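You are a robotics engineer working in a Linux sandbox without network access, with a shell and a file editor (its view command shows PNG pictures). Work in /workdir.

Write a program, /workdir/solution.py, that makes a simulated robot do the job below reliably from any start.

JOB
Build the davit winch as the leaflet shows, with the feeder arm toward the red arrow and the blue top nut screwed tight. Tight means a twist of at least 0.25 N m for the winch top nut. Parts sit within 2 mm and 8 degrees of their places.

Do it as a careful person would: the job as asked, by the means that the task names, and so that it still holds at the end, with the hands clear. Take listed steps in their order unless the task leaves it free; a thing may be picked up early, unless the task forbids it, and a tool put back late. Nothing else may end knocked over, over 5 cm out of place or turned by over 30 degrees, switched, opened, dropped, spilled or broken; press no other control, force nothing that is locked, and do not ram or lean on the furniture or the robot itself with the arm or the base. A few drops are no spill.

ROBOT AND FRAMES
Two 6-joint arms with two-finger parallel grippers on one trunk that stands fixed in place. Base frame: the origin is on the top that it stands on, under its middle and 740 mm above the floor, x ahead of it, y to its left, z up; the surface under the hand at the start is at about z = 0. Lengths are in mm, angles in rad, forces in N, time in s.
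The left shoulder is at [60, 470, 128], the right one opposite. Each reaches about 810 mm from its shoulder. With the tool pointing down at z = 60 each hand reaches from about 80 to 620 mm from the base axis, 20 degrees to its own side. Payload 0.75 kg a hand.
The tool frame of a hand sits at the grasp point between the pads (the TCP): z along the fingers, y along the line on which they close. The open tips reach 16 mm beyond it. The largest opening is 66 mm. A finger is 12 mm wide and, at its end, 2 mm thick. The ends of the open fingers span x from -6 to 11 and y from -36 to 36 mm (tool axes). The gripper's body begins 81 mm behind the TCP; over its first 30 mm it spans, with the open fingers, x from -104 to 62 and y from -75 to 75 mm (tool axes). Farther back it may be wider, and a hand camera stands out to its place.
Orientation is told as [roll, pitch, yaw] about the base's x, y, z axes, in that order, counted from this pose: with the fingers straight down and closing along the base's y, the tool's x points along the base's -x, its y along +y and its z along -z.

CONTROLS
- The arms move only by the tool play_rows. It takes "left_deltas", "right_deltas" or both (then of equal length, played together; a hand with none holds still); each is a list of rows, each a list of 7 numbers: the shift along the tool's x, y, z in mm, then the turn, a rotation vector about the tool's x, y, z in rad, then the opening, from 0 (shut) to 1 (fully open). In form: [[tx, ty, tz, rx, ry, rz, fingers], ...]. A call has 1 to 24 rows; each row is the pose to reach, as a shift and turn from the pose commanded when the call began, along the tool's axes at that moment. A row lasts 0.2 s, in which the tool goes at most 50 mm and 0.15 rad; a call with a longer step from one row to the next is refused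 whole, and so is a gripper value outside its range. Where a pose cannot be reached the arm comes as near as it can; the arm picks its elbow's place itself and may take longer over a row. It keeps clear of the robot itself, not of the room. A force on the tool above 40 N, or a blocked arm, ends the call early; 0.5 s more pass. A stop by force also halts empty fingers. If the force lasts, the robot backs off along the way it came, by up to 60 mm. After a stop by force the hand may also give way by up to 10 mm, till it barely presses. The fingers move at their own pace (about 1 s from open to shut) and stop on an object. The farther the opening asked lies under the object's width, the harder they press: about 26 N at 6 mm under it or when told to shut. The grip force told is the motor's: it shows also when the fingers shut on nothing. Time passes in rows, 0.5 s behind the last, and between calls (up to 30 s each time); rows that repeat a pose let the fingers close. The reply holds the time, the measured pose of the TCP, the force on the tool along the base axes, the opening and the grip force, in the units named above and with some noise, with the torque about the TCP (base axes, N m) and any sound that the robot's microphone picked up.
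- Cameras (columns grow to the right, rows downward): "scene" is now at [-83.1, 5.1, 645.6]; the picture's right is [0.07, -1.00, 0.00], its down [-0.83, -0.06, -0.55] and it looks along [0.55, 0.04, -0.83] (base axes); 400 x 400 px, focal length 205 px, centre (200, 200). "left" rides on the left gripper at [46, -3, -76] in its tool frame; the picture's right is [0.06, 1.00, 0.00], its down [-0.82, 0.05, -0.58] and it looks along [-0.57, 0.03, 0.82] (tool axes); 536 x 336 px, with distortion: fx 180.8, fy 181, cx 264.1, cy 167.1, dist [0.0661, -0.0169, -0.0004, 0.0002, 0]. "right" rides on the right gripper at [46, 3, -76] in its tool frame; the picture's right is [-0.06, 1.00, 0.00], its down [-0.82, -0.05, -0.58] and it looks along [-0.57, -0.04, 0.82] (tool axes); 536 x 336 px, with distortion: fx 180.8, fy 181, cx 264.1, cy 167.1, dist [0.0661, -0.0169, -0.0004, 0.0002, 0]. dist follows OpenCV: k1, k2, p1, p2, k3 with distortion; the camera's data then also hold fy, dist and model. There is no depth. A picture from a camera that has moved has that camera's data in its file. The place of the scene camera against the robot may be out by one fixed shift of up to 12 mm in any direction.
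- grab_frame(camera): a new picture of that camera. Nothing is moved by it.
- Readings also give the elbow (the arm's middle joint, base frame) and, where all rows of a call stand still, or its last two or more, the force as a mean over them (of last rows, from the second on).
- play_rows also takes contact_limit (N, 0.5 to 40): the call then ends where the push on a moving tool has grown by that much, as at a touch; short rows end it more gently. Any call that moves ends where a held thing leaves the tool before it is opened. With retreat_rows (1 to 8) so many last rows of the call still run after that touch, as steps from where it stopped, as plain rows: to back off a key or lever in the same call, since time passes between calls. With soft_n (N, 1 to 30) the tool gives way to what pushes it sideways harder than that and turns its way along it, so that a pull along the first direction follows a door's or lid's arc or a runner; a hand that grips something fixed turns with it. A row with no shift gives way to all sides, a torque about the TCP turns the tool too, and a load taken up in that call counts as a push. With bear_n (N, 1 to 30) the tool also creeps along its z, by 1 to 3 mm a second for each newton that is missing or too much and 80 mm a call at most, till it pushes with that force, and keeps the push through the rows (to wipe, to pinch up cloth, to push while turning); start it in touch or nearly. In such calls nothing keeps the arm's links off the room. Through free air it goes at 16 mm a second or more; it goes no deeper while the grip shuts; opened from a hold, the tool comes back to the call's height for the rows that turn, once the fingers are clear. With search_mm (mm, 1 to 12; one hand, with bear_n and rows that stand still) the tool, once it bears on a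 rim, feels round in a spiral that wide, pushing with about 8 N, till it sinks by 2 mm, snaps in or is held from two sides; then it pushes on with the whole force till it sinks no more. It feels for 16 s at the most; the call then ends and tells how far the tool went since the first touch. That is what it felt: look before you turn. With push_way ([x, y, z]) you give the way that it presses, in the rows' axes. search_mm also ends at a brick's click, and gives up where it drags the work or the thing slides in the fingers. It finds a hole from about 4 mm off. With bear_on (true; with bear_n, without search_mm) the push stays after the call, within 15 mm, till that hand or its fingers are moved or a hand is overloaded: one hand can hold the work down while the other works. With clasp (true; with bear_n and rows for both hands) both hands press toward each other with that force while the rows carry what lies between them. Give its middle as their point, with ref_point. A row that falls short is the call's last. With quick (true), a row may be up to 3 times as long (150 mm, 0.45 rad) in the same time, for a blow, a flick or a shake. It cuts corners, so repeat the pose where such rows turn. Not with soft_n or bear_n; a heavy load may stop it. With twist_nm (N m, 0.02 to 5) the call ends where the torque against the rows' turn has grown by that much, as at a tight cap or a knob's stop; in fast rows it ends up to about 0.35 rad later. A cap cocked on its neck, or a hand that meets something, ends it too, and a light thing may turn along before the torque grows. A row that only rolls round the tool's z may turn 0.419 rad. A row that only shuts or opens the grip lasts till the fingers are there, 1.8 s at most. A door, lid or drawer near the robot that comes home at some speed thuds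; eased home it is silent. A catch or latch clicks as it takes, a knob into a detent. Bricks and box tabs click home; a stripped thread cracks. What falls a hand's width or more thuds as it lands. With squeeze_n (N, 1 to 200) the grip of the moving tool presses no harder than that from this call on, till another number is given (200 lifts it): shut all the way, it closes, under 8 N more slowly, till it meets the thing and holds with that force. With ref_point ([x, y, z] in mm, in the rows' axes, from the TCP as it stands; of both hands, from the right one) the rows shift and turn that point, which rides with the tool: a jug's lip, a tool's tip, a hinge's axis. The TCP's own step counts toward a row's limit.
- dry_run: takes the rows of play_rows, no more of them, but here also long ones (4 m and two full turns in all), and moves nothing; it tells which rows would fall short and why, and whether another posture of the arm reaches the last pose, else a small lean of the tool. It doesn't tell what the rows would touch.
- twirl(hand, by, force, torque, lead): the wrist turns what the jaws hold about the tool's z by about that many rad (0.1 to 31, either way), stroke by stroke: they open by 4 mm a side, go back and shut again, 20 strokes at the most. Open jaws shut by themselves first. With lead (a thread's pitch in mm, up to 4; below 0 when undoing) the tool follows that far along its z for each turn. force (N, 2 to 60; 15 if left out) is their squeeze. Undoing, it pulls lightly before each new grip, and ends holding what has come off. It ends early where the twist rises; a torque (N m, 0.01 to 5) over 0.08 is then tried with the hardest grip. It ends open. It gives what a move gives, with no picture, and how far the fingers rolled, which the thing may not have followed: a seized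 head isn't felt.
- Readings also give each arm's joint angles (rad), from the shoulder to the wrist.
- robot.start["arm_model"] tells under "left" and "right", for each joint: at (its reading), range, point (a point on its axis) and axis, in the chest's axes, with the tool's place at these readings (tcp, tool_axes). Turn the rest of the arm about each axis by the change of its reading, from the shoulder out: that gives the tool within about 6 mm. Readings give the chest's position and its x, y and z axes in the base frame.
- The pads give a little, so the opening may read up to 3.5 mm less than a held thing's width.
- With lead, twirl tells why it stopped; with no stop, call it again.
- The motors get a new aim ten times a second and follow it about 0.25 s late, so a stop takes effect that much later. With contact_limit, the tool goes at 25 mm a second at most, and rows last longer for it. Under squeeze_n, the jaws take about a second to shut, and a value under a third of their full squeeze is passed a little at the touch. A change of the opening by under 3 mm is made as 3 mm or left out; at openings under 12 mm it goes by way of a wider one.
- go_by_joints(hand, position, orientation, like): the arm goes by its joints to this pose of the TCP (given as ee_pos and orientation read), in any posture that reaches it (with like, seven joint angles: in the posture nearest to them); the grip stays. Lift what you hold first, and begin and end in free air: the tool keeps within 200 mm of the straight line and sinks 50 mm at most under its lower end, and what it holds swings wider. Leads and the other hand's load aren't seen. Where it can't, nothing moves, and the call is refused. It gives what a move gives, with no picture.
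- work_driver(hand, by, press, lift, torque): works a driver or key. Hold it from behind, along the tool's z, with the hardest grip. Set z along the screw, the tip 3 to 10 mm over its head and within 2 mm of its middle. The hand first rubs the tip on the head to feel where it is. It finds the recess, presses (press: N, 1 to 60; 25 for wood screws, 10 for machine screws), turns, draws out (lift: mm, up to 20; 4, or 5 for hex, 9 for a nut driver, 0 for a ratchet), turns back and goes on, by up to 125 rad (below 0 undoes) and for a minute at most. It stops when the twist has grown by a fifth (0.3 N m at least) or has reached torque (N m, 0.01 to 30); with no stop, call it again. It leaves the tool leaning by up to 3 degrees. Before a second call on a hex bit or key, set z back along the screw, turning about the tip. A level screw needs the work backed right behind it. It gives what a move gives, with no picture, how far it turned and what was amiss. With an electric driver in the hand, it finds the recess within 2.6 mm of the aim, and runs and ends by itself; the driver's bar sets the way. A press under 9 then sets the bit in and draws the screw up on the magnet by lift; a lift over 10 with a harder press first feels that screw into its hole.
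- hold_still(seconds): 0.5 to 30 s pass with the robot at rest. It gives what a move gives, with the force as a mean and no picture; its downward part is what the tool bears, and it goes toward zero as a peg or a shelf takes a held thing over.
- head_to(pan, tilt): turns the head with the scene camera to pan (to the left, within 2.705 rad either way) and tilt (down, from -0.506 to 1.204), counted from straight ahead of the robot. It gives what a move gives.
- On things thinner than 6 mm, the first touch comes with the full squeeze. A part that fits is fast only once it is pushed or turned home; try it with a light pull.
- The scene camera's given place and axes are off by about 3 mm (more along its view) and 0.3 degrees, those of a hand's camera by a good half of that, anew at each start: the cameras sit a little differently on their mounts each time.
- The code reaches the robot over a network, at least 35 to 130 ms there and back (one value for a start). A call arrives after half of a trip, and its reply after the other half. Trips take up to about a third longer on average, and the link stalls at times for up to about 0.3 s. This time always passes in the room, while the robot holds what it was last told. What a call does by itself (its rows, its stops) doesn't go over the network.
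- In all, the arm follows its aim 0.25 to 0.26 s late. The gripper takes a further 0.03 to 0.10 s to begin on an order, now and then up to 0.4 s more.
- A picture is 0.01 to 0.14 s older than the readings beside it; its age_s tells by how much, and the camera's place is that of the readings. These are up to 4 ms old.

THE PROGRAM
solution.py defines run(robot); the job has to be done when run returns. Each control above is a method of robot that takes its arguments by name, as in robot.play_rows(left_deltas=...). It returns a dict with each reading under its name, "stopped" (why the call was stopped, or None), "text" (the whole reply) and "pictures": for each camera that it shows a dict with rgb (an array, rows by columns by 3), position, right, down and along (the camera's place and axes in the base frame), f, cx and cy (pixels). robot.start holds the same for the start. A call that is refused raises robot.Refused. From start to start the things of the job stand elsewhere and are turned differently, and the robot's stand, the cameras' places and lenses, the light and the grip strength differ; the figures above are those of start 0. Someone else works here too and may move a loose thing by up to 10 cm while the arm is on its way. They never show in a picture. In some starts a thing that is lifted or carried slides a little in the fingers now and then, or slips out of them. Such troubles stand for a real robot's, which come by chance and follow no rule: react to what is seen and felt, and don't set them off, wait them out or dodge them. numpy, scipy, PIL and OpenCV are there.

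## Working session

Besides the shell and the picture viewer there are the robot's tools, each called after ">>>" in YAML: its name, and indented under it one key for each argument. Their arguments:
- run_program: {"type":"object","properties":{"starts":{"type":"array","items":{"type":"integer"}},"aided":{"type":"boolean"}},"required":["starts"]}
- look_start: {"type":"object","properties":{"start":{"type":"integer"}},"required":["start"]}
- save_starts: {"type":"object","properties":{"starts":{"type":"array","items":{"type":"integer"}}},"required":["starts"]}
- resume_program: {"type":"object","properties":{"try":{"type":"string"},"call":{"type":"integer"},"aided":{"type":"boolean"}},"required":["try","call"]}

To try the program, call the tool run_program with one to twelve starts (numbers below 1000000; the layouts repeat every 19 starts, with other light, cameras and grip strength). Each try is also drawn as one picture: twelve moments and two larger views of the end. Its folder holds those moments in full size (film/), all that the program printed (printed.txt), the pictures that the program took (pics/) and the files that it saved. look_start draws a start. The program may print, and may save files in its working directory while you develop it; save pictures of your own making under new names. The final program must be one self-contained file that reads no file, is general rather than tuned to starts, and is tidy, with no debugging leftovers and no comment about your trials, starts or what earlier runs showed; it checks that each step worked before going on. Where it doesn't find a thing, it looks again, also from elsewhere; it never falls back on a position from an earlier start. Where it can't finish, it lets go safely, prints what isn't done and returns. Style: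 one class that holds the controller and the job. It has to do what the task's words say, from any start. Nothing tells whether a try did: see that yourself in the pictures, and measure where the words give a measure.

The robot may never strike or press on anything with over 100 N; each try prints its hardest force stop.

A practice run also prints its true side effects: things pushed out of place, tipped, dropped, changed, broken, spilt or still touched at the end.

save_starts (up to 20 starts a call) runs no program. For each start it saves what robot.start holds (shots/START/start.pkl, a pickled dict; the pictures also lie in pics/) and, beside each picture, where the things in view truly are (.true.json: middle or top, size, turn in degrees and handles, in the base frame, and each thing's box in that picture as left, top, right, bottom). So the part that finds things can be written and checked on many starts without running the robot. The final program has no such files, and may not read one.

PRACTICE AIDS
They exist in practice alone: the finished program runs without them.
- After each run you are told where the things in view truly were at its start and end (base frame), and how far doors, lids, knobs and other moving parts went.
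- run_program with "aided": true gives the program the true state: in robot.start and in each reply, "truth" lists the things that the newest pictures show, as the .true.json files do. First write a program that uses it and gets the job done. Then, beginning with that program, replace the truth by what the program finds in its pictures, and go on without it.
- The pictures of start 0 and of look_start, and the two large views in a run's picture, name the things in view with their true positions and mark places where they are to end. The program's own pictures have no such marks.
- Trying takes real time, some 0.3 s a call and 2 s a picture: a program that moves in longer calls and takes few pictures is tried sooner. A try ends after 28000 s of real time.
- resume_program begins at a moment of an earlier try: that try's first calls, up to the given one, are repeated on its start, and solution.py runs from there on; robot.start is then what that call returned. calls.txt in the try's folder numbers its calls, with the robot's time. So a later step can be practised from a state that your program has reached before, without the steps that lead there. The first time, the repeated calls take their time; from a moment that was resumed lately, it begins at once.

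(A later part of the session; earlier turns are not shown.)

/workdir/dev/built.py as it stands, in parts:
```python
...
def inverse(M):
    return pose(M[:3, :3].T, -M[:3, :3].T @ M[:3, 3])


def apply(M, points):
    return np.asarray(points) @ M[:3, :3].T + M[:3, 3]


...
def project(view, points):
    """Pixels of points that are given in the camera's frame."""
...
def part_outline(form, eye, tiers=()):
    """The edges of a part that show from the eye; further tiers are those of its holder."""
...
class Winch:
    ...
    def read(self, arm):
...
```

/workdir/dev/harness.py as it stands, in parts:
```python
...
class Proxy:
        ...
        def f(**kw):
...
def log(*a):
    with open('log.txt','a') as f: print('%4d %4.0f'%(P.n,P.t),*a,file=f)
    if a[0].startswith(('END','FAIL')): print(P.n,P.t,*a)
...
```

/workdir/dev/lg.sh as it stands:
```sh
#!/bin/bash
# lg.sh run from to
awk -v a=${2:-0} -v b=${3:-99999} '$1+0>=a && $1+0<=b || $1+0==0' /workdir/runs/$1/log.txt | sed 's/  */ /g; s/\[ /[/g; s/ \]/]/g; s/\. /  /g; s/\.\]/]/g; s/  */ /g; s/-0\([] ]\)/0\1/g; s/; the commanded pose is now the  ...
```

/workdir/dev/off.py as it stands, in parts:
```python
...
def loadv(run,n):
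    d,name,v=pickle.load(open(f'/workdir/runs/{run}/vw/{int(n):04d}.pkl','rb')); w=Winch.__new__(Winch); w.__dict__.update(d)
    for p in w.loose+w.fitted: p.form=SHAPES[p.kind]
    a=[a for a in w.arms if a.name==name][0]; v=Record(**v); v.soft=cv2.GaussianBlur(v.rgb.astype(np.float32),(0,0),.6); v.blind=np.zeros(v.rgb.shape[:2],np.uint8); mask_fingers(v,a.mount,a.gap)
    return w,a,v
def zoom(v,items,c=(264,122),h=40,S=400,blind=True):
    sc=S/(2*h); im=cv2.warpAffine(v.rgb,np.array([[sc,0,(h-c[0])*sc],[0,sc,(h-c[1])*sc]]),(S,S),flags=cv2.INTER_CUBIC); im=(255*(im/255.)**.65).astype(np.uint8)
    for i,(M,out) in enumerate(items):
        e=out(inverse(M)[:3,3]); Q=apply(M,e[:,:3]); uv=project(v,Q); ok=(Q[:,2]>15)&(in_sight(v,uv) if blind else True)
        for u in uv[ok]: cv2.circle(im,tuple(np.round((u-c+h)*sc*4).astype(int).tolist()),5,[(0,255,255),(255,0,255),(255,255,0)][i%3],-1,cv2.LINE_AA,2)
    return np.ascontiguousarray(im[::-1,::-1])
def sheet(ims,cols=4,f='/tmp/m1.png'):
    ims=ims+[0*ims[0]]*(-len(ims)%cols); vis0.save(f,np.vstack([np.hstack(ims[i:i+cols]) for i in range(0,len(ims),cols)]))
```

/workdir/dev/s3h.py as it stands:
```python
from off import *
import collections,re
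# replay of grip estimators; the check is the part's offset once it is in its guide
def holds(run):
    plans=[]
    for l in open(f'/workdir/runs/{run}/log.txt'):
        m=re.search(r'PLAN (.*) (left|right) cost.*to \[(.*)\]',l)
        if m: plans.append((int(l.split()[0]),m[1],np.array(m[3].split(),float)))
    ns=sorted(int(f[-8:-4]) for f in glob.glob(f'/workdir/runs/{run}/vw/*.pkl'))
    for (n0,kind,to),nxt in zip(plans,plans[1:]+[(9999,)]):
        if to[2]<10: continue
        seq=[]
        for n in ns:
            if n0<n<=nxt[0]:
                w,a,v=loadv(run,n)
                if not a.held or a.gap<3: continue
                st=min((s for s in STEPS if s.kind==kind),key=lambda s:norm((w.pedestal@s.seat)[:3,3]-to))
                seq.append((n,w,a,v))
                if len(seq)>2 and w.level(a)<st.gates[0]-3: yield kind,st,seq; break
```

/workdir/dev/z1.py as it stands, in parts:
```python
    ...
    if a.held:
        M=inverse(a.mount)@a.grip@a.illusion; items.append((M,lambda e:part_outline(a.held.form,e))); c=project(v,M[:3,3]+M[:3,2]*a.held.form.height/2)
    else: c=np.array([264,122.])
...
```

>>> run_program:
  starts: [10,12,17,18,7,9,13,15,16,20,25,22]

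```text
start 10: the simulator could not run this start; take another

start 12: the simulator could not run this start; take another

start 17: the simulator could not run this start; take another

start 18: the simulator could not run this start; take another

start 7: the program ran to its end; ended at 1028 s after 731 calls; force stops 0; side effects: none; picture: runs/020_start7/film.png
truly, at the start (base frame, mm): gear axle middle [339.0, -120.0, 25.0], turned 45.0 degrees; large winch gear middle [297.0, -163.0, 14.0], turned 45.0 degrees; small winch gear middle [251.0, -209.0, 14.0], turned 45.0 degrees; gear axle middle [297.0, -78.0, 25.0], turned 45.0 degrees; large winch gear middle [255.0, -120.0, 14.0], turned 45.0 degrees; thrust ring middle [233.0, -28.0, 13.0], turned 45.0 degrees; roller bearing middle [177.0, -85.0, 17.0], turned 45.0 degrees; bearing spacer middle [124.0, -138.0, 14.0], turned 45.0 degrees; roller bearing middle [124.0, -32.0, 17.0], turned 45.0 degrees; winch drum middle [453.0, 240.0, 49.0], turned 45.0 degrees; black tailing jaw middle [544.0, 106.0, 16.0], turned 45.0 degrees; grey tailing jaw middle [619.0, 180.0, 16.0], turned 45.0 degrees; line feeder arm middle [590.0, 300.0, 30.0], turned 45.0 degrees; winch spindle middle [182.0, 30.0, 58.0], turned 45.0 degrees; winch top nut middle [679.0, 240.0, 16.0], turned 45.0 degrees; winch pedestal middle [357.0, 74.0, 85.0], turned 45.0 degrees
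truly, at the end (base frame, mm): winch drum middle [357.0, 74.0, 78.0], turned 22.0 degrees; black tailing jaw middle [357.0, 74.0, 125.0], turned 29.0 degrees; grey tailing jaw middle [357.0, 74.0, 138.0], turned 9.0 degrees; line feeder arm middle [368.0, 84.0, 137.0], turned 43.0 degrees; winch spindle middle [357.0, 74.0, 125.0], turned 62.0 degrees; winch top nut middle [357.0, 74.0, 160.0], turned -32.0 degrees; winch leaflet middle [164.0, 252.0, 133.0], turned 44.0 degrees
bearing: the part is not where it was
The winch is built and its top nut is tight.
731 1027.8 END wall 5683

start 9: the program ran to its end; ended at 199 s after 98 calls; force stops 0; side effects: wn pawl0 is still touched; picture: runs/020_start9/film.png
truly, at the start (base frame, mm): gear axle middle [339.0, -120.0, 25.0], turned 45.0 degrees; large winch gear middle [297.0, -163.0, 14.0], turned 45.0 degrees; small winch gear middle [251.0, -209.0, 14.0], turned 45.0 degrees; gear axle middle [297.0, -78.0, 25.0], turned 45.0 degrees; large winch gear middle [255.0, -120.0, 14.0], turned 45.0 degrees; thrust ring middle [233.0, -28.0, 13.0], turned 45.0 degrees; roller bearing middle [177.0, -85.0, 17.0], turned 45.0 degrees; bearing spacer middle [124.0, -138.0, 14.0], turned 45.0 degrees; roller bearing middle [124.0, -32.0, 17.0], turned 45.0 degrees; winch drum middle [453.0, 240.0, 49.0], turned 45.0 degrees; black tailing jaw middle [544.0, 106.0, 16.0], turned 45.0 degrees; grey tailing jaw middle [619.0, 180.0, 16.0], turned 45.0 degrees; line feeder arm middle [590.0, 300.0, 30.0], turned 45.0 degrees; winch spindle middle [182.0, 30.0, 58.0], turned 45.0 degrees; winch top nut middle [679.0, 240.0, 16.0], turned 45.0 degrees; winch leaflet middle [160.0, 233.0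, 133.0], turned 46.0 degrees
truly, at the end (base frame, mm): gear axle middle [339.0, -120.0, 25.0], turned 45.0 degrees; large winch gear middle [297.0, -163.0, 14.0], turned 45.0 degrees; winch pawl middle [387.0, 52.0, 52.0], turned -132.0 degrees; gear axle middle [297.0, -78.0, 25.0], turned 45.0 degrees; large winch gear middle [255.0, -120.0, 14.0], turned 45.0 degrees; small winch gear middle [209.0, -166.0, 14.0], turned 45.0 degrees; winch pawl middle [332.0, 100.0, 47.0], turned 44.0 degrees; thrust ring middle [233.0, -28.0, 13.0], turned 45.0 degrees; roller bearing middle [177.0, -85.0, 17.0], turned 45.0 degrees; bearing spacer middle [124.0, -138.0, 14.0], turned 45.0 degrees; roller bearing middle [124.0, -32.0, 17.0], turned 45.0 degrees; winch drum middle [453.0, 240.0, 49.0], turned 45.0 degrees; black tailing jaw middle [545.0, 106.0, 16.0], turned 45.0 degrees; grey tailing jaw middle [619.0, 180.0, 16.0], turned 45.0 degrees; line feeder arm middle [590.0, 300.0, 30.0], turned 45.0 degrees; winch spindle middle [182.0, 30.0, 58.0], turned 45.0 degrees
pawl: out of reach
Stopped (no free way). Not done: fit the pawl, fit the axle, fit the axle, fit the large gear, fit the large gear, fit the small gear, fit the small gear, fit the thrust ring, fit the bearing, fit the spacer, fit the bearing, fit the drum, fit the black jaw, fit the grey jaw, fit the feeder arm, fit the spindle, fit the top nut, tighten the top nut.
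The right hand could not be parked: out of reach
98 198.8 END wall 681

start 13: the program ran to its end; ended at 979 s after 730 calls; force stops 0; side effects: none; picture: runs/020_start13/film.png
truly, at the start (base frame, mm): gear axle middle [339.0, -120.0, 25.0], turned 45.0 degrees; large winch gear middle [297.0, -163.0, 14.0], turned 45.0 degrees; gear axle middle [297.0, -78.0, 25.0], turned 45.0 degrees; large winch gear middle [255.0, -120.0, 14.0], turned 45.0 degrees; thrust ring middle [233.0, -28.0, 13.0], turned 45.0 degrees; roller bearing middle [177.0, -85.0, 17.0], turned 45.0 degrees; bearing spacer middle [124.0, -138.0, 14.0], turned 45.0 degrees; roller bearing middle [124.0, -32.0, 17.0], turned 45.0 degrees; winch drum middle [453.0, 240.0, 49.0], turned 45.0 degrees; black tailing jaw middle [544.0, 106.0, 16.0], turned 45.0 degrees; grey tailing jaw middle [619.0, 180.0, 16.0], turned 45.0 degrees; line feeder arm middle [590.0, 300.0, 30.0], turned 45.0 degrees; winch spindle middle [182.0, 30.0, 58.0], turned 45.0 degrees; winch top nut middle [679.0, 240.0, 16.0], turned 45.0 degrees; winch pedestal middle [357.0, 74.0, 85.0], turned 45.0 degrees; winch leaflet middle [178.0, 251.0, 133.0], turned 43.0 degrees
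truly, at the end (base frame, mm): winch drum middle [357.0, 74.0, 78.0], turned 20.0 degrees; black tailing jaw middle [358.0, 74.0, 125.0], turned 29.0 degrees; grey tailing jaw middle [357.0, 74.0, 138.0], turned 19.0 degrees; line feeder arm middle [367.0, 84.0, 137.0], turned 42.0 degrees; winch spindle middle [357.0, 74.0, 125.0], turned 60.0 degrees; winch top nut middle [357.0, 74.0, 160.0], turned -45.0 degrees; winch leaflet middle [178.0, 251.0, 133.0], turned 43.0 degrees
pawl: the part is not where it was
The winch is built and its top nut is tight.
730 979.2 END wall 4916

start 15: the program ran to its end; ended at 902 s after 704 calls; force stops 0; side effects: none; picture: runs/020_start15/film.png
truly, at the start (base frame, mm): gear axle middle [339.0, -120.0, 25.0], turned 45.0 degrees; large winch gear middle [297.0, -163.0, 14.0], turned 45.0 degrees; small winch gear middle [251.0, -209.0, 14.0], turned 45.0 degrees; gear axle middle [297.0, -78.0, 25.0], turned 45.0 degrees; large winch gear middle [255.0, -120.0, 14.0], turned 45.0 degrees; thrust ring middle [233.0, -28.0, 13.0], turned 45.0 degrees; roller bearing middle [177.0, -85.0, 17.0], turned 45.0 degrees; bearing spacer middle [124.0, -138.0, 14.0], turned 45.0 degrees; roller bearing middle [124.0, -32.0, 17.0], turned 45.0 degrees; winch drum middle [453.0, 240.0, 49.0], turned 45.0 degrees; black tailing jaw middle [544.0, 106.0, 16.0], turned 45.0 degrees; grey tailing jaw middle [619.0, 180.0, 16.0], turned 45.0 degrees; line feeder arm middle [590.0, 300.0, 30.0], turned 45.0 degrees; winch spindle middle [182.0, 30.0, 58.0], turned 45.0 degrees; winch top nut middle [679.0, 240.0, 16.0], turned 45.0 degrees; winch pedestal middle [357.0, 74.0, 85.0], turned 45.0 degrees
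truly, at the end (base frame, mm): winch drum middle [358.0, 74.0, 78.0], turned 20.0 degrees; black tailing jaw middle [357.0, 74.0, 125.0], turned 20.0 degrees; grey tailing jaw middle [358.0, 74.0, 138.0], turned 10.0 degrees; line feeder arm middle [367.0, 84.0, 137.0], turned 44.0 degrees; winch spindle middle [270.0, 182.0, 28.0], turned 31.0 degrees; winch top nut middle [357.0, 74.0, 160.0], turned -36.0 degrees; winch leaflet middle [170.0, 267.0, 133.0], turned 43.0 degrees
The winch is built and its top nut is tight.
704 901.8 END wall 4625

start 16: the program ran to its end; ended at 1093 s after 808 calls; force stops 0; side effects: none; picture: runs/020_start16/film.png
truly, at the start (base frame, mm): gear axle middle [339.0, -120.0, 25.0], turned 45.0 degrees; large winch gear middle [297.0, -163.0, 14.0], turned 45.0 degrees; gear axle middle [297.0, -78.0, 25.0], turned 45.0 degrees; large winch gear middle [255.0, -120.0, 14.0], turned 45.0 degrees; thrust ring middle [233.0, -28.0, 13.0], turned 45.0 degrees; roller bearing middle [177.0, -85.0, 17.0], turned 45.0 degrees; bearing spacer middle [124.0, -138.0, 14.0], turned 45.0 degrees; roller bearing middle [124.0, -32.0, 17.0], turned 45.0 degrees; winch drum middle [453.0, 240.0, 49.0], turned 45.0 degrees; black tailing jaw middle [544.0, 106.0, 16.0], turned 45.0 degrees; grey tailing jaw middle [619.0, 180.0, 16.0], turned 45.0 degrees; line feeder arm middle [590.0, 300.0, 30.0], turned 45.0 degrees; winch spindle middle [182.0, 30.0, 58.0], turned 45.0 degrees; winch top nut middle [679.0, 240.0, 16.0], turned 45.0 degrees; winch pedestal middle [357.0, 74.0, 85.0], turned 45.0 degrees; winch leaflet middle [158.0, 258.0, 133.0], turned 40.0 degrees
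truly, at the end (base frame, mm): winch drum middle [357.0, 75.0, 78.0], turned 23.0 degrees; black tailing jaw middle [357.0, 74.0, 125.0], turned 28.0 degrees; grey tailing jaw middle [357.0, 75.0, 138.0], turned 28.0 degrees; line feeder arm middle [367.0, 84.0, 137.0], turned 43.0 degrees; winch spindle middle [357.0, 74.0, 125.0], turned 60.0 degrees; winch top nut middle [357.0, 74.0, 160.0], turned -90.0 degrees; winch leaflet middle [158.0, 258.0, 133.0], turned 40.0 degrees
small gear: the part is not where it was
The winch is built and its top nut is tight.
808 1092.6 END wall 5608

start 20: the program ran to its end; ended at 956 s after 745 calls; force stops 0; side effects: none; picture: runs/020_start20/film.png
truly, at the start (base frame, mm): gear axle middle [339.0, -120.0, 25.0], turned 45.0 degrees; large winch gear middle [297.0, -163.0, 14.0], turned 45.0 degrees; small winch gear middle [251.0, -209.0, 14.0], turned 45.0 degrees; gear axle middle [297.0, -78.0, 25.0], turned 45.0 degrees; large winch gear middle [255.0, -120.0, 14.0], turned 45.0 degrees; small winch gear middle [209.0, -166.0, 14.0], turned 45.0 degrees; thrust ring middle [233.0, -28.0, 13.0], turned 45.0 degrees; roller bearing middle [177.0, -85.0, 17.0], turned 45.0 degrees; bearing spacer middle [124.0, -138.0, 14.0], turned 45.0 degrees; roller bearing middle [124.0, -32.0, 17.0], turned 45.0 degrees; winch drum middle [453.0, 240.0, 49.0], turned 45.0 degrees; black tailing jaw middle [544.0, 106.0, 16.0], turned 45.0 degrees; grey tailing jaw middle [619.0, 180.0, 16.0], turned 45.0 degrees; line feeder arm middle [590.0, 300.0, 30.0], turned 45.0 degrees; winch spindle middle [182.0, 30.0, 58.0], turned 45.0 degrees; winch top nut middle [679.0, 240.0, 16.0], turned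 45.0 degrees
truly, at the end (base frame, mm): winch drum middle [357.0, 75.0, 78.0], turned 20.0 degrees; black tailing jaw middle [357.0, 74.0, 125.0], turned 20.0 degrees; grey tailing jaw middle [357.0, 74.0, 138.0], turned 10.0 degrees; line feeder arm middle [367.0, 84.0, 137.0], turned 44.0 degrees; winch spindle middle [357.0, 75.0, 125.0], turned 61.0 degrees; winch top nut middle [357.0, 74.0, 160.0], turned -56.0 degrees; winch leaflet middle [154.0, 250.0, 133.0], turned 44.0 degrees
truly, parts that move: blue mailer front wall turns from 90 (shut) to 0 (open) degrees: 0 at the start, 0 to 0 on the way, 0 at the end
thrust ring: it is not where it was
grey jaw: it slipped out of the fingers
The winch is built and its top nut is tight.
745 955.7 END wall 4458

start 25: the program ran to its end; ended at 932 s after 714 calls; force stops 0; side effects: none; picture: runs/020_start25/film.png
truly, at the start (base frame, mm): gear axle middle [339.0, -120.0, 25.0], turned 45.0 degrees; large winch gear middle [297.0, -163.0, 14.0], turned 45.0 degrees; small winch gear middle [251.0, -209.0, 14.0], turned 45.0 degrees; gear axle middle [297.0, -78.0, 25.0], turned 45.0 degrees; large winch gear middle [255.0, -120.0, 14.0], turned 45.0 degrees; small winch gear middle [209.0, -166.0, 14.0], turned 45.0 degrees; thrust ring middle [233.0, -28.0, 13.0], turned 45.0 degrees; roller bearing middle [177.0, -85.0, 17.0], turned 45.0 degrees; bearing spacer middle [124.0, -138.0, 14.0], turned 45.0 degrees; roller bearing middle [124.0, -32.0, 17.0], turned 45.0 degrees; winch drum middle [453.0, 240.0, 49.0], turned 45.0 degrees; black tailing jaw middle [544.0, 106.0, 16.0], turned 45.0 degrees; grey tailing jaw middle [619.0, 180.0, 16.0], turned 45.0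 degrees; line feeder arm middle [590.0, 300.0, 30.0], turned 45.0 degrees; winch spindle middle [182.0, 30.0, 58.0], turned 45.0 degrees; winch top nut middle [679.0, 240.0, 16.0], turned 45.0 degrees
truly, at the end (base frame, mm): winch drum middle [358.0, 74.0, 78.0], turned 21.0 degrees; black tailing jaw middle [357.0, 75.0, 125.0], turned 14.0 degrees; grey tailing jaw middle [357.0, 74.0, 138.0], turned 8.0 degrees; line feeder arm middle [367.0, 84.0, 137.0], turned 43.0 degrees; winch spindle middle [314.0, 259.0, 9.0], turned -46.0 degrees; winch top nut middle [357.0, 74.0, 160.0], turned 26.0 degrees; winch leaflet middle [158.0, 251.0, 133.0], turned 46.0 degrees
The winch is built and its top nut is tight.
714 931.9 END wall 4932

start 22: the program ran to its end; ended at 945 s after 724 calls; force stops 0; side effects: none; picture: runs/020_start22/film.png
truly, at the start (base frame, mm): gear axle middle [339.0, -120.0, 25.0], turned 45.0 degrees; large winch gear middle [297.0, -163.0, 14.0], turned 45.0 degrees; gear axle middle [297.0, -78.0, 25.0], turned 45.0 degrees; large winch gear middle [255.0, -120.0, 14.0], turned 45.0 degrees; small winch gear middle [209.0, -166.0, 14.0], turned 45.0 degrees; thrust ring middle [233.0, -28.0, 13.0], turned 45.0 degrees; roller bearing middle [177.0, -85.0, 17.0], turned 45.0 degrees; bearing spacer middle [124.0, -138.0, 14.0], turned 45.0 degrees; roller bearing middle [124.0, -32.0, 17.0], turned 45.0 degrees; winch drum middle [453.0, 240.0, 49.0], turned 45.0 degrees; black tailing jaw middle [544.0, 106.0, 16.0], turned 45.0 degrees; grey tailing jaw middle [619.0, 180.0, 16.0], turned 45.0 degrees; line feeder arm middle [590.0, 300.0, 30.0], turned 45.0 degrees; winch spindle middle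 [182.0, 30.0, 58.0], turned 45.0 degrees; winch top nut middle [679.0, 240.0, 16.0], turned 45.0 degrees; winch pedestal middle [357.0, 74.0, 85.0], turned 45.0 degrees
truly, at the end (base frame, mm): winch drum middle [357.0, 75.0, 78.0], turned 12.0 degrees; black tailing jaw middle [357.0, 74.0, 125.0], turned 40.0 degrees; grey tailing jaw middle [357.0, 74.0, 138.0], turned 10.0 degrees; line feeder arm middle [367.0, 84.0, 137.0], turned 44.0 degrees; winch spindle middle [357.0, 74.0, 125.0], turned 60.0 degrees; winch top nut middle [357.0, 74.0, 160.0], turned -100.0 degrees; winch leaflet middle [144.0, 246.0, 133.0], turned 47.0 degrees
The winch is built and its top nut is tight.
724 944.6 END wall 4943
```

```bash
cd /workdir; for s in 15 25; do n=$(grep "PLAN spindle" runs/020_start$s/log.txt | head -1 | awk '{print $1}'); dev/lg.sh 020_start$s $n $((n+45)) | sed '/PLAN top nut/q'; echo; done
```

```text
 569 715 SEEN feeder arm 0.70/57 [0.6 -0.2 -0.4] ped 0.79/56 odd 1.6 d [-0.3 0.7 -0.5]
 569 715 SNAP 16
 569 715 PLAN spindle left cost 3.3 link 77 tilt 10.0 yaw -70.0 -54.5 from [185 29] to [361 75 76] 1.5s
 570 721 travel left [185 28 163] miss [2.2 -2.1 0.3]
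 571 721 part 0.79/113 odd 0.5 at [185.5 28.9] 0.0 moved [0.4 -0.3] arm [0 0 0] | ped 0.97/65 odd 1.0 d [-0.3 0.3 -0.5]
 572 723 straight z 130.7 miss [1.9 -0.6 0.3] [-0.2 -0.2 0.3] F [0.5, -1.9, 4.4]
 572 723 nudge z 118.9 miss [2 -0.6 0.3] [-0.2 -0.2 0.3]
 573 723 part 0.84/123 odd 0.9 at [185.5 29] 0.0 moved [0 0] arm [0 0 -0.2] | ped 0.95/60 odd 0.8 d [-0.1 0.3 -0.4]
 574 724 nudge z 105.4 miss [1 -0.2 0.6] [-0.2 -0.1 0.1]
 575 724 part 0.85/126 odd 0.8 at [185.5 29.1] 0.0 moved [0 0.1] arm [0 0 -0.1] | ped 0.97/58 odd 0.5 d [0 0.1 -0.3]
 576 726 nudge z 101.4 miss [-0.8 -1.2 0] [0 0.3 -0.1]
 577 726 part 0.81/119 odd 0.9 at [185.6 29.1] 0.0 moved [0.1 0] arm [-0.1 0 0] | ped 0.97/56 odd 0.8 d [-0.1 0.1 -0.1]
 578 728 gap 0 -> 20.7 33.1
 579 730 straight z 162.3 miss [0.7 1.1 -2.7] [0.3 -0.1 -0.3] F [-0.7, -0.8, -8.4]
 580 730 watch ['0.22/14', '0.49/32', '0.66/43'] dgrip [2 1.2 2.6] [-0.6 1.9 -1.3] off [-180.5 6.7 -22.9] [2.5 -0.1 -14.4] | ped 0.96/66 odd 0.7 d [-0.1 0.3 -0.2]
 581 733 travel left [360 75 293] miss [1.3 -1.8 -0.7]
 582 733 watch ['0.42/27', '0.52/34'] dgrip [-1 0.1 0.2] [0 -0.4 0] off [-0.1 -2.5 110.1] [-0.3 0 -0.1] | ped 0.90/69 odd 0.6 d [0 -0.2 0.2]
 584 735 watch ['0.52/34', '0.58/38'] dgrip [0 0 0] [0 0 0] off [-0.5 1.5 94] [0.1 0 0.4] | ped 0.91/53 odd 0.3 d [0 0 0]
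 584 735 lower 171.0 -> 169.5 [-0.5 1.5] [0.1 0 0.4] F [9 -13 3]
 586 736 watch ['0.54/35', '0.69/45'] dgrip [1.8 0 -0.2] [0 1 0] off [-1.2 3 89.7] [1.1 0.3 0] | ped 1.00/45 odd 0.4 d [0 0 0.1]
 586 736 lower 166.5 -> 165.2 [-1.2 3] [1.1 0.3 0] F [9 -12 5]
 588 738 watch ['0.60/39', '0.66/43'] dgrip [0 0 0] [0 0 0] off [-0.3 1.5 86.8] [0.2 -0.1 0.1] | ped 0.98/44 odd 0.3 d [-0.1 0 0.2]
 588 738 lower 163.0 -> 162.3 [-0.3 1.5] [0.2 -0.1 0.1] F [12 -18 9]
 590 739 watch ['0.56/32'] dgrip [0 0 0] [0 0 0] off [0 0.8 82.1] [0 -0.1 0.5] | ped 0.96/43 odd 0.4 d [0 -0.1 -0.1]
 590 739 lower 156.0 -> 157.6 [0 0.8] [0 -0.1 0.5] F [11 -16 9]
 591 742 straight z 188.7 miss [-0.3 1.6 33.1] [-3.1 -2.6 -0.1] F [1.1, 0.1, 20.8]
 592 742 watch ['0.34/12'] dgrip [0 0 0] [0 0 0] off [2.9 -5.1 39.6] [-3.7 -1.7 -0.1] | ped 0.94/31 odd 0.4 d [-0.1 -0.1 -0.2]
 592 742 lower 81.5 -> 115.1 [2.9 -5.1] [-3.7 -1.7 -0.1] F [1 0 21]
 593 744 straight z 180.7 miss [1.8 -0.7 15.8] [-1.4 -0.9 0.1] F [-1.0, 2.0, 17.1]
 594 744 watch ['0.10/2', '0.20/5'] dgrip [0 0 0] [0 0 0] off [2 -3.9 14] [-1.6 -0.5 0.1] | ped none 1.00
 594 744 lower 73.5 -> 89.5 [2 -3.9] [-1.6 -0.5 0.1] F [-1 2 17]
 596 745 watch ['0.32/6'] dgrip [0 0 0] [0 0 0] off [-0.5 1.8 4.4] [0 0.2 0] | ped 1.00/32 odd 0.6 d [0.2 0.1 -0.2]
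 596 745 lower 70.5 -> 79.9 [-0.5 1.8] [0 0.2 0] F [-4 5 15]
 597 762  {'bear_n': 5,  'search_mm': 3} | stopped: None | 
 598 763 regain left [-0.1 -0.1 0] 
 599 763 watch ['0.37/7'] dgrip [0 0 0] [0 0 0] off [-0.5 1.9 0.1] [1.7 0.7 1] | ped 1.00/31 odd 0.4 d [0 0.1 0.2]
 599 763 FELT [1.7 -2.6 -4.3] level 75.6 F [-1.1, 0.9, 7.8]
 601 765 gap 22.6 -> 23.1 0.1
 602 766 straight z 207.9 miss [0.5 -0.9 1.4] [-0.3 -0.1 -0.1] F [-8.7, 11.8, -6.6]
 603 766 UNSEEN spindle 0.00/0 [0 0.1 -0.3] ped 0.84/31 odd 0.3 d [0 0.1 -0.1]
 604 768 travel left [360 80 288] miss [1.4 1.3 -0.6]
 605 768 SEEN spindle 0.49/21 [-0.2 -0.3 0.4] ped 1.00/47 odd 0.2 d [0 0 0.1]
 605 768 SNAP 17
 605 768 PLAN top nut left cost 13.6 link 6 tilt 44.0 yaw -17.8 -107.8 from [681 243] to [251 -104 9] 3.6s

 577 741 SEEN feeder arm 0.72/58 [0.4 -0.1 0.1] ped 0.76/53 odd 1.6 d [1 0.5 0]
 577 741 SNAP 16
 577 741 PLAN spindle left cost 3.3 link 77 tilt 10.0 yaw -70.0 -55.0 from [182 37] to [358 81 76] 2.2s
 578 748 travel left [183 37 163] miss [0.1 0.9 0.7]
 579 748 part 0.85/121 odd 0.7 at [182.2 36.9] 0.0 moved [-0.1 -0.5] arm [0 0 -0.1] | ped 0.91/59 odd 0.9 d [-0.4 -0.2 -0.2]
 580 750 straight z 130.7 miss [1 -0.5 0.5] [0.1 -0.1 0.2] F [0.3, -0.3, 3.6]
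 580 750 nudge z 118.9 miss [1 -0.5 0.5] [0.1 -0.1 0.2]
 581 750 part 0.83/122 odd 0.4 at [182.2 36.9] 0.0 moved [0 0] arm [0 0 0] | ped 0.94/58 odd 0.8 d [-0.2 -0.2 -0.2]
 582 751 nudge z 105.4 miss [-0.5 0.3 0.3] [0.2 0.1 -0.2]
 583 751 part 0.79/118 odd 0.6 at [182.3 36.9] 0.0 moved [0 0] arm [0 0 0] | ped 0.95/54 odd 0.5 d [0 -0.1 -0.1]
 584 753 nudge z 101.4 miss [-1.5 -0.2 0.6] [-0.2 0.2 -0.2]
 585 753 part 0.89/131 odd 0.5 at [182.2 36.9] 0.0 moved [0 0] arm [0 0 0] | ped 0.96/53 odd 0.9 d [0 -0.2 -0.1]
 586 755 gap 0 -> 20.7 30.7
 587 756 straight z 161.1 miss [0.3 1.9 0.3] [0.3 -0.1 0.3] F [1.8, -2.5, -7.2]
 588 756 watch ['0.17/11', '0.36/24', '0.64/42'] dgrip [3.1 1.3 0.4] [-0.8 2.7 -2] off [-181.1 8 -19.8] [2.8 0.2 -12.7] | ped 0.95/62 odd 0.6 d [0 -0.1 -0.2]
 589 759 travel left [357 82 292] miss [-0.1 -1.2 -1.5]
 590 759 watch ['0.35/23', '0.42/27', '0.61/39'] dgrip [0 0 0] [0 0 0] off [-0.4 -1.4 109.3] [0.1 0 -0.1] | ped 0.87/60 odd 0.4 d [0.1 -0.1 0.1]
 592 761 watch ['0.35/23', '0.47/30'] dgrip [0 0 0] [0 0 0] off [-1.2 0.9 93.3] [0.1 0 -0.4] | ped 0.94/50 odd 0.5 d [-0.1 -0.1 0.1]
 592 761 lower 171.0 -> 168.8 [-1.2 0.9] [0.1 0 -0.4] F [12 -15 8]
 594 762 watch ['0.40/26', '0.52/33'] dgrip [2.1 0 -1.4] [0 1.8 0] off [-1.7 2.1 90.9] [1.7 0.5 -0.2] | ped 1.00/44 odd 0.5 d [0.1 0.1 0]
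 594 762 lower 166.5 -> 166.4 [-1.7 2.1] [1.7 0.5 -0.2] F [10 -11 4]
 596 764 watch ['0.47/30', '0.61/40'] dgrip [1 0 -0.4] [0 0.7 0] off [-0.5 1.5 86.6] [1.1 0.2 -0.3] | ped 1.00/37 odd 0.4 d [0.1 0.1 0]
 596 764 lower 163.0 -> 162.1 [-0.5 1.5] [1.1 0.2 -0.3] F [12 -16 7]
 598 766 watch ['0.55/36'] dgrip [0 0 0] [0 0 0] off [-0.5 0.7 83.7] [-0.2 -0.2 0] | ped 1.00/36 odd 0.3 d [0 -0.1 0.1]
 598 766 lower 156.0 -> 159.2 [-0.5 0.7] [-0.2 -0.2 0] F [11 -13 8]
 599 783  {'bear_n': 5,  'search_mm': 3} | stopped: None | 
 600 784 regain left [-0.1 0.2 -0.1] 
 601 784 watch ['0.47/27'] dgrip [0 0 0] [0 0 0] off [1.7 -3.2 81.1] [-2.8 -1.3 2] | ped 0.73/30 odd 0.3 d [0 -0.1 0.2]
 601 784 FELT [-0.1 0.9 -2.9] level 156.6 F [-0.9, -0.7, 8.3]
 602 786 straight z 186.6 miss [1 -0.9 19.8] [-2.2 -1.8 -0.1] F [-1.8, 0.9, 20.1]
 603 786 watch ['0.26/7', '0.35/9'] dgrip [0 0 0] [0 0 0] off [3 -6.4 26.3] [-2.6 -1.1 -0.1] | ped none 1.00
 603 786 lower 81.5 -> 101.8 [3 -6.4] [-2.6 -1.1 -0.1] F [-2 1 20]
 605 788 watch ['0.12/2', '0.18/3'] dgrip [0 0 0] [0 0 0] off [0.8 -1.1 -1.4] [-1.6 -0.5 0] | ped none 0.08
 605 788 lower 73.5 -> 74.1 [0.8 -1.1] [-1.6 -0.5 0] F [0 1 20]
 606 789 SOUND heard thud
 607 790 gap 22.7 -> 23.1 0.1
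 608 792 straight z 206.3 miss [0.1 -0.4 1.2] [0.1 0.2 0] F [0.8, -2.1, -5.3]
 609 792 UNSEEN spindle 0.35/15 [0.3 -0.1 0.1] ped none 1.00
 610 794 travel left [356 87 287] miss [1.4 1.5 1.7]
 611 794 SEEN spindle 0.53/23 [0.4 -0.6 1.7] ped 1.00/48 odd 0.2 d [0 0.1 0.1]
 611 794 SNAP 17
 611 794 PLAN top nut left cost 15.1 link 4 tilt 44.0 yaw -19.4 -49.4 from [680 247] to [247 -96 9] 4.0s
```

```bash
cd /workdir; dev/lg.sh 020_start9 60 99 | grep -v found
```

```text
 61 120 watch ['0.60/15'] dgrip [0 0 0] [0 0 0] off [0.7 0 5.7] [0.2 0.1 0.2] | ped 0.76/87 odd 0.7 d [-0.1 -0.1 0]
 61 120 lower 38.2 -> 41.7 [0.7 0] [0.2 0.1 0.2] F [-2 -5 4]
 62 138  {'bear_n': 5,  'search_mm': 3} | stopped: None | 
 63 139 regain right [0.1 0.1 -0.1] 
 64 139 watch ['0.40/6'] dgrip [0 0 0] [0 0 0] off [2.3 -0.7 -1] [0.4 -0.3 2.1] | ped 0.73/83 odd 0.6 d [-0.2 0.1 0.1]
 64 139 FELT [1.8 0.3 -6.7] level 35.0 F [-1.4, -2.5, 7.2]
 66 141 watch ['0.60/9'] dgrip [0 0 0] [0 0 0] off [2.2 -0.7 -0.8] [0.1 -1.2 0.9] | ped 0.74/84 odd 0.8 d [0.2 -0.1 -0.2]
 66 141 lower 34.0 -> 35.2 [2.2 -0.7] [0.1 -1.2 0.9] F [2 2 5]
 68 143 gap 16.1 -> 16.6 0.0
 69 145 straight z 86.1 miss [-1 -2.5 -2.7] [-0.5 0 0] F [0.3, 0.9, -6.9]
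 70 145 UNSEEN pawl 0.31/16 [0.3 0.8 0.3] ped 0.85/115 odd 0.6 d [-0.2 0 -0.1]
 71 148 travel right [306 73 159] miss [-1 0.1 -4.5]
 72 148 SEEN pawl 0.69/36 [0 -0.3 0.2] ped 0.90/161 odd 0.4 d [0.2 0 0.1]
 72 148 SNAP 01
 72 148 PLAN pawl right cost 6.6 link 95 tilt 44.0 yaw -44.4 135.1 from [212 -244] to [385 55 36] 0.3s
 73 152 travel right [208 -240 85] miss [1 0.2 0.3]
 74 152 part 0.89/67 odd 0.5 at [214.1 -246.7] 45.4 moved [1.9 -2.3] arm [0 0 0.1] | ped none 0.00
 75 154 straight z 52.9 miss [0.8 0 0.5] [0 0.3 -0.1] F [-0.4, 2.2, 4.6]
 75 154 nudge z 42.6 miss [0.8 0 0.5] [0 0.3 -0.1]
 76 154 part 0.92/69 odd 0.7 at [214 -247] 45.9 moved [-0.1 -0.3] arm [0 0.1 0] | ped none 0.00
 77 156 nudge z 29.1 miss [-0.5 -0.1 -1.2] [0 0.2 -0.3]
 78 156 part 0.85/64 odd 0.7 at [213.9 -246.9] 45.9 moved [-0.1 0.1] arm [0 0.1 -0.2] | ped none 0.00
 79 158 nudge z 25.1 miss [-0.5 -0.4 -0.3] [-0.1 0.3 -0.1]
 80 158 part 0.85/64 odd 0.6 at [213.9 -247.1] 45.5 moved [0 -0.2] arm [0 -0.2 0] | ped none 0.00
 81 159 gap 0 -> 15.8 21.3
 82 161 straight z 48.3 miss [-0.8 -0.1 0.4] [-0.2 -0.3 -0.1] F [1.2, -0.7, -7.5]
 83 161 watch ['0.35/18', '1.00/50'] dgrip [-1.4 0 -0.5] [0 0.1 0] off [336.3 91.9 -11.8] [0 0.8 -179.6] | ped none 0.00
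 85 172 travel right [389 51 93] miss [0.1 -1.6 -1.4]
 86 172 watch ['0.58/29', '0.66/33'] dgrip [0.1 0 0.6] [0 -0.6 0] off [2.1 0.6 29.5] [-0.1 -0.5 0.1] | ped 0.79/176 odd 1.6 d [0 0.4 -1.3]
 88 174 watch ['0.82/41', '0.82/41'] dgrip [0 0 0] [0 0 0] off [-1.2 0.5 18.9] [-0.1 -0.1 0] | ped 0.83/181 odd 1.1 d [0.3 -0.2 0]
 88 174 lower 53.2 -> 54.9 [-1.2 0.5] [-0.1 -0.1 0] F [-10 -11 1]
 90 175 watch ['0.68/34', '0.72/36'] dgrip [0 0 0] [0 0 0] off [0.4 0.5 11.8] [-0.1 -0.3 0.6] | ped 0.87/155 odd 0.8 d [0.1 0 -0.2]
 90 175 lower 48.7 -> 47.8 [0.4 0.5] [-0.1 -0.3 0.6] F [-17 -16 -2]
 92 177 watch ['0.78/39', '0.76/38'] dgrip [0 0 0] [0 0 0] off [0.5 0.5 8.2] [-0.1 -0.5 0.7] | ped 0.88/122 odd 0.3 d [0 0 0.1]
 92 177 lower 45.2 -> 44.2 [0.5 0.5] [-0.1 -0.5 0.7] F [-17 -16 -1]
 94 179 watch ['0.78/39'] dgrip [0 0 0] [0 0 0] off [-4.7 0.3 8] [-0.2 0.8 0.6] | ped 0.90/123 odd 0.7 d [-0.1 -0.1 -0.2]
 94 179 lower 38.2 -> 44.0 [-4.7 0.3] [-0.2 0.8 0.6] F [-2 -4 1]
 95 196  {'bear_n': 5,  'search_mm': 3} | stopped: None | 
 96 197 regain right [-0.1 -0.2 -0.1] 
 97 197 watch ['0.46/23'] dgrip [0 0 0] [0 0 0] off [-8.7 -1.1 6.6] [-1.2 2.1 2.1] | ped 0.78/109 odd 2.4 d [-0.4 -0.8 -0.7]
 97 197 FELT [1.8 3.2 -1.5] level 42.6 F [0.6, 1.2, 6.6]
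 97 197 RETRY gate 43.2
 97 197 SETBACK pawl out of reach
 97 197 SNAP r0097
 98 199 gap 25.8 -> 25.9 0.0
 98 199 END wall 681
```

```bash
cd /workdir/dev; cat z1.py; cat > z12.py <<'E'
from off import *
# whole pictures with the held part's outline
run=sys.argv[1]; ims=[]
for n in sys.argv[2:]:
    w,a,v=loadv(run,n); it=[]
    if a.held: it=[(inverse(a.mount)@a.grip@getattr(a,'illusion',np.eye(4)),lambda e:part_outline(a.held.form,e))]
    im=zoom(v,it,c=(264,135),h=int(os.environ.get('H',75)),S=400); cv2.putText(im,'%s %s'%(run,n),(5,20),0,.6,(255,255,0),2); ims.append(im)
sheet(ims,4)
E
sed -i '1a import os' z12.py; python3 z12.py 020_start15 577 580 582 588 590 592 594 596 599 603 605
```

```text
from off import *
# z1.py run h n1 n2 ...   raw and overlay zooms of in-hand views
run=sys.argv[1]; h=int(sys.argv[2]); ims=[[],[]]
for n in sys.argv[3:]:
    w,a,v=loadv(run,n); cam=w.tool(a)@a.mount
    items=[(inverse(cam)@w.pedestal,lambda e:pedestal_outline(e))]
    if a.held:
        M=inverse(a.mount)@a.grip@a.illusion; items.append((M,lambda e:part_outline(a.held.form,e))); c=project(v,M[:3,3]+M[:3,2]*a.held.form.height/2)
    else: c=np.array([264,122.])
    ims[0].append(zoom(v,[],c,h,420)); ims[1].append(zoom(v,items,c,h,420))
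sheet(ims[0]+ims[1],len(ims[0]))
```

View /tmp/m1.png

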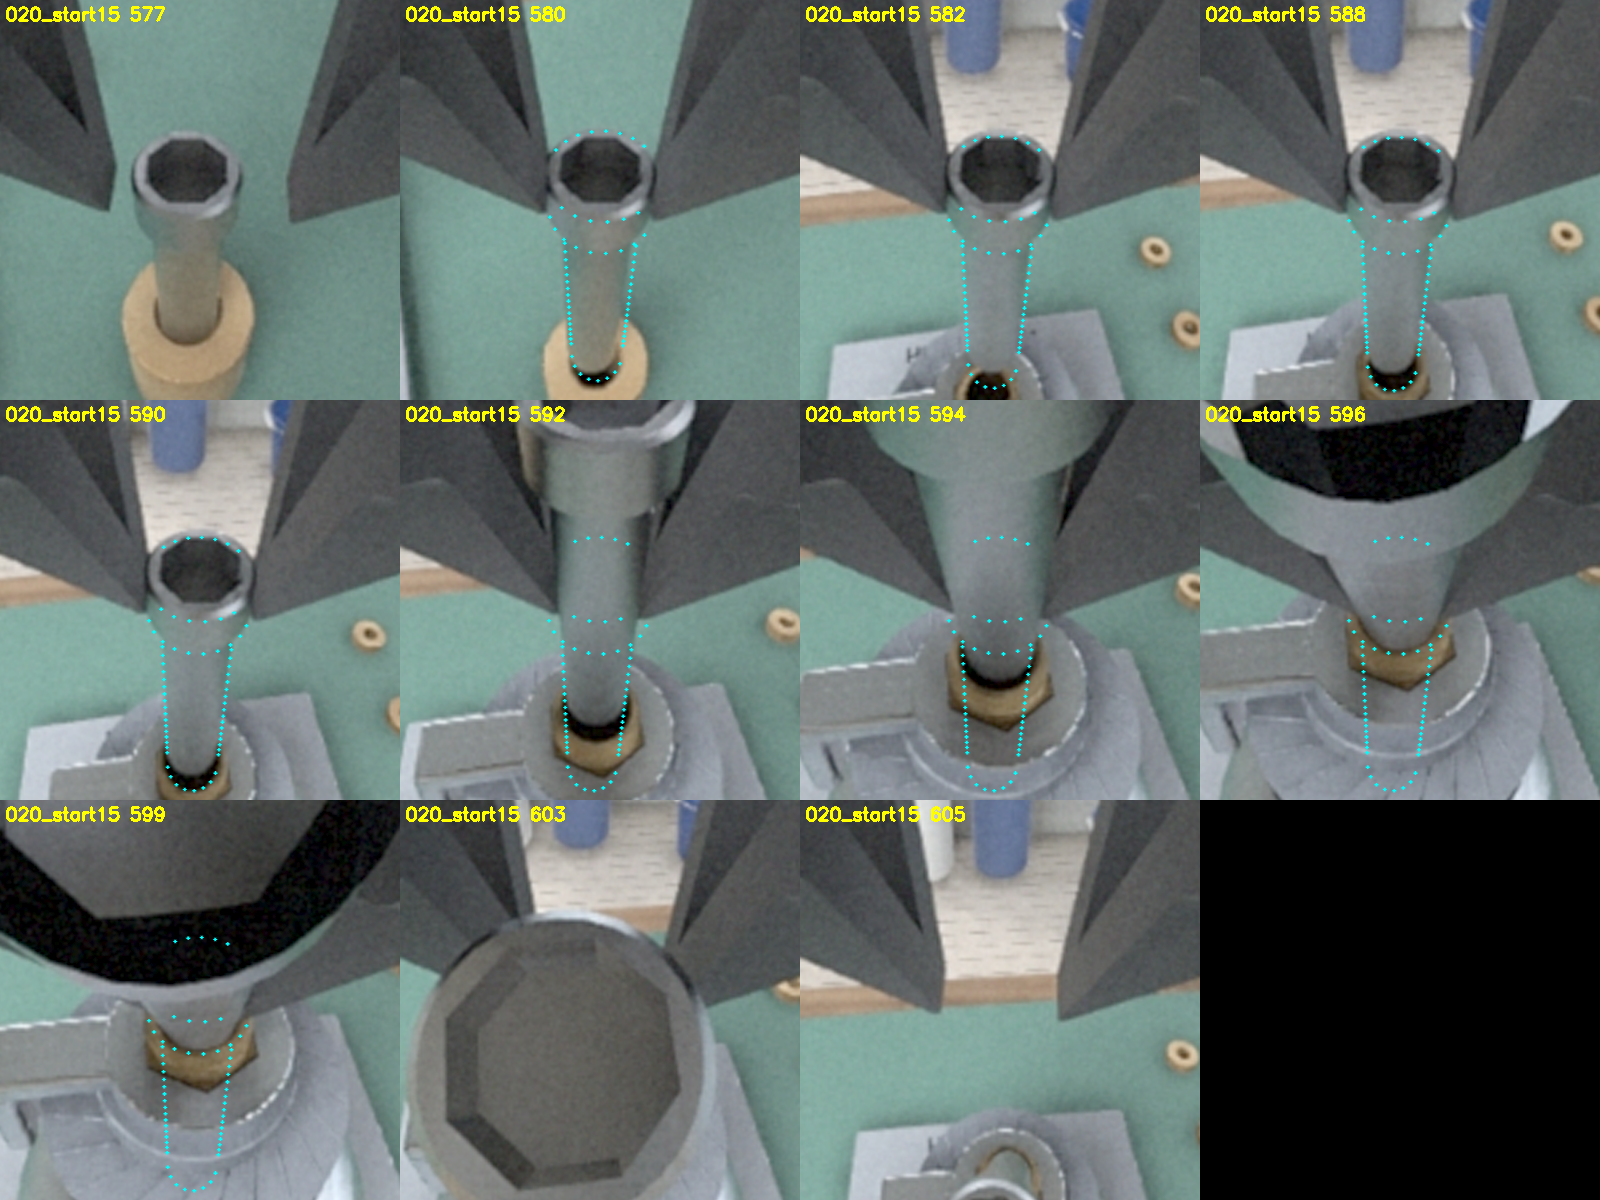

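```bash
cd /workdir/dev; cat > q.py <<'E'
from s3h import *
ims=[]
for d in sorted(glob.glob('/workdir/runs/0[12][90]_start*')):
    run=d.split('/')[-1]
    L=open(d+'/log.txt').read().split('\n'); n0=[int(l.split()[0]) for l in L if 'PLAN spindle' in l]
    if not n0 or run[:3] not in('019','020'): continue
    ns=[n for n in sorted(int(f[-8:-4]) for f in glob.glob(d+'/vw/*.pkl')) if n0[-1]<n<n0[-1]+30]
    seq=[(n,*loadv(run,n)) for n in ns]; seq=[s for s in seq if s[2].held]
    g0=seq[0][2].grip.copy()
    for n,w,a,v in (seq[0],seq[1]):
        M=inverse(a.mount)@g0; c=project(v,apply(M,(0,0,10)))
        im=zoom(v,[(M,lambda e:part_outline(a.held.form,e))],c=c,h=18,S=200); cv2.putText(im,'%s %d'%(run[1:3]+'_'+run[9:],n),(5,20),0,.6,(255,255,0),2); ims.append(im)
sheet(ims,8)
E
python3 q.py
```

```text
Traceback (most recent call last):
  File "/workdir/dev/q.py", line 5, in <module>
    L=open(d+'/log.txt').read().split('\n'); n0=[int(l.split()[0]) for l in L if 'PLAN spindle' in l]
      ~~~~^^^^^^^^^^^^^^
FileNotFoundError: [Errno 2] No such file or directory: '/workdir/runs/010_start0/log.txt'
```

View /tmp/m1.png

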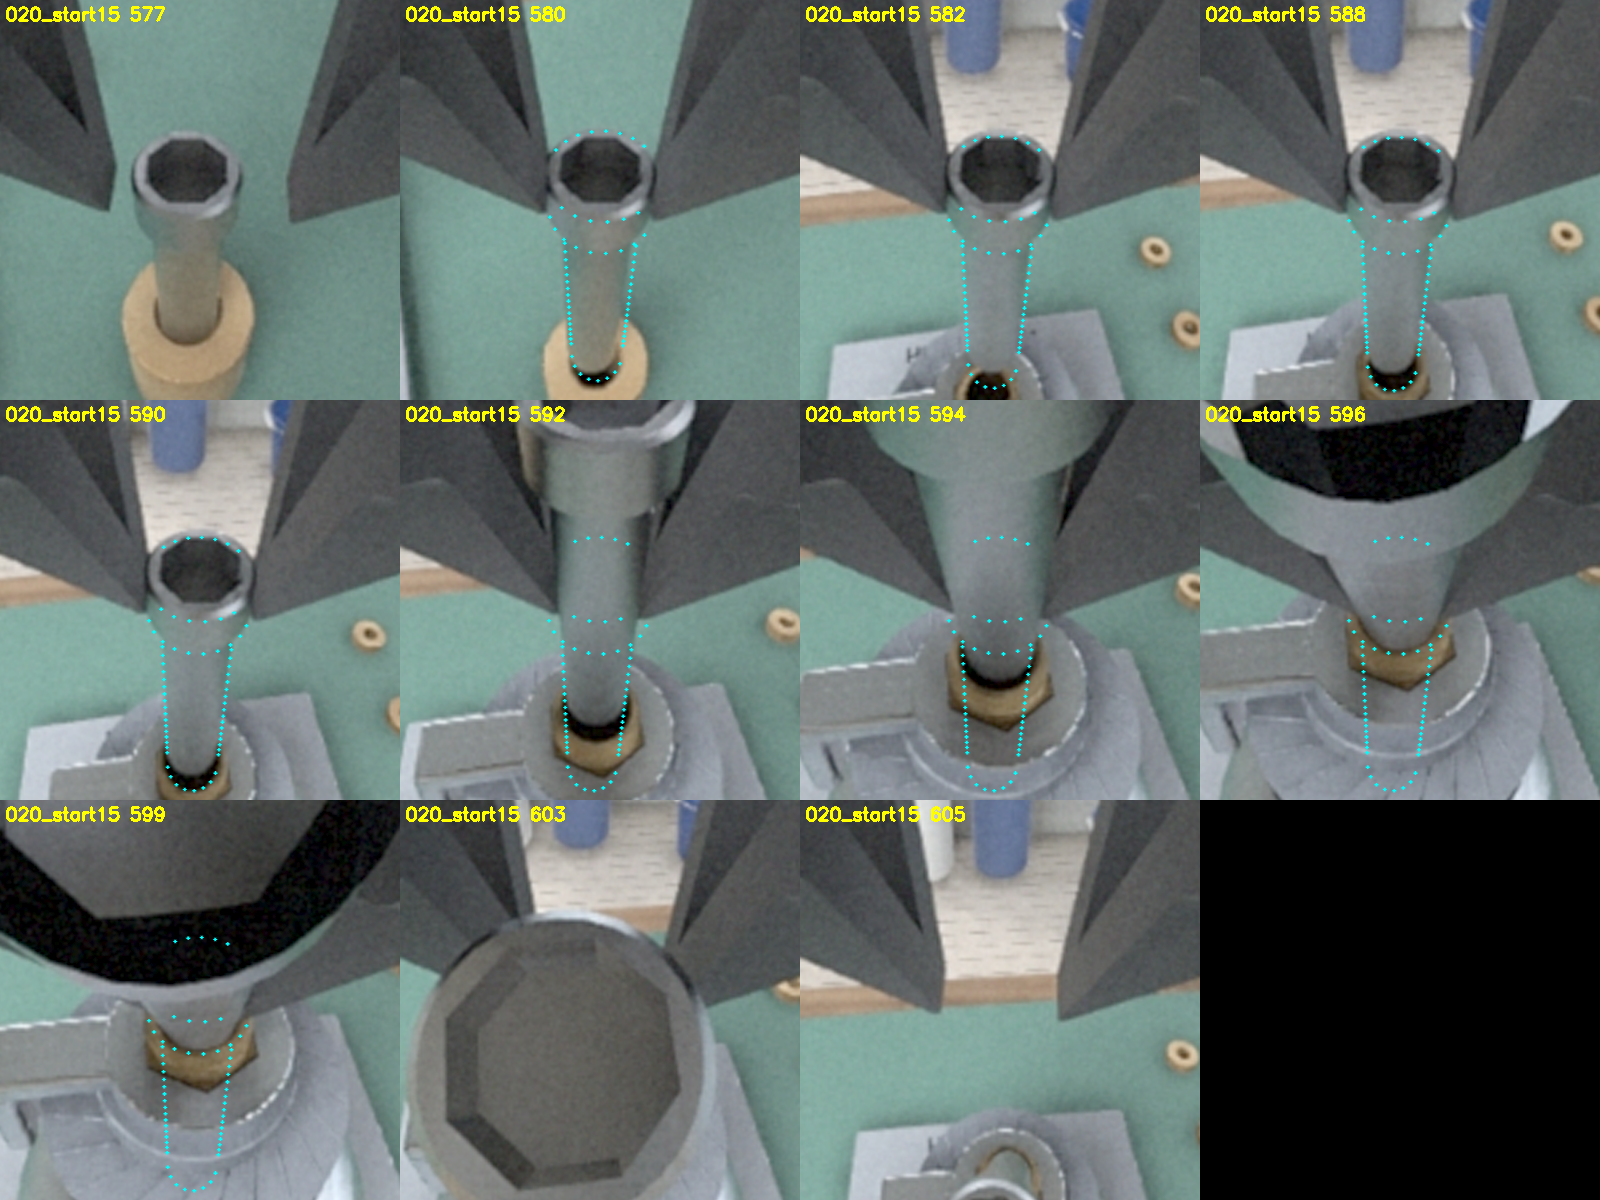

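```bash
cd /workdir/dev; sed -i "s#sorted(glob.glob('/workdir/runs/0\[12\]\[90\]_start\*'))#sorted(os.path.dirname(f) for r in('019','020') for f in glob.glob('/workdir/runs/%s_start*/log.txt'%r))#; 1a import os" q.py; python3 q.py && echo ok
```

```text
ok
```

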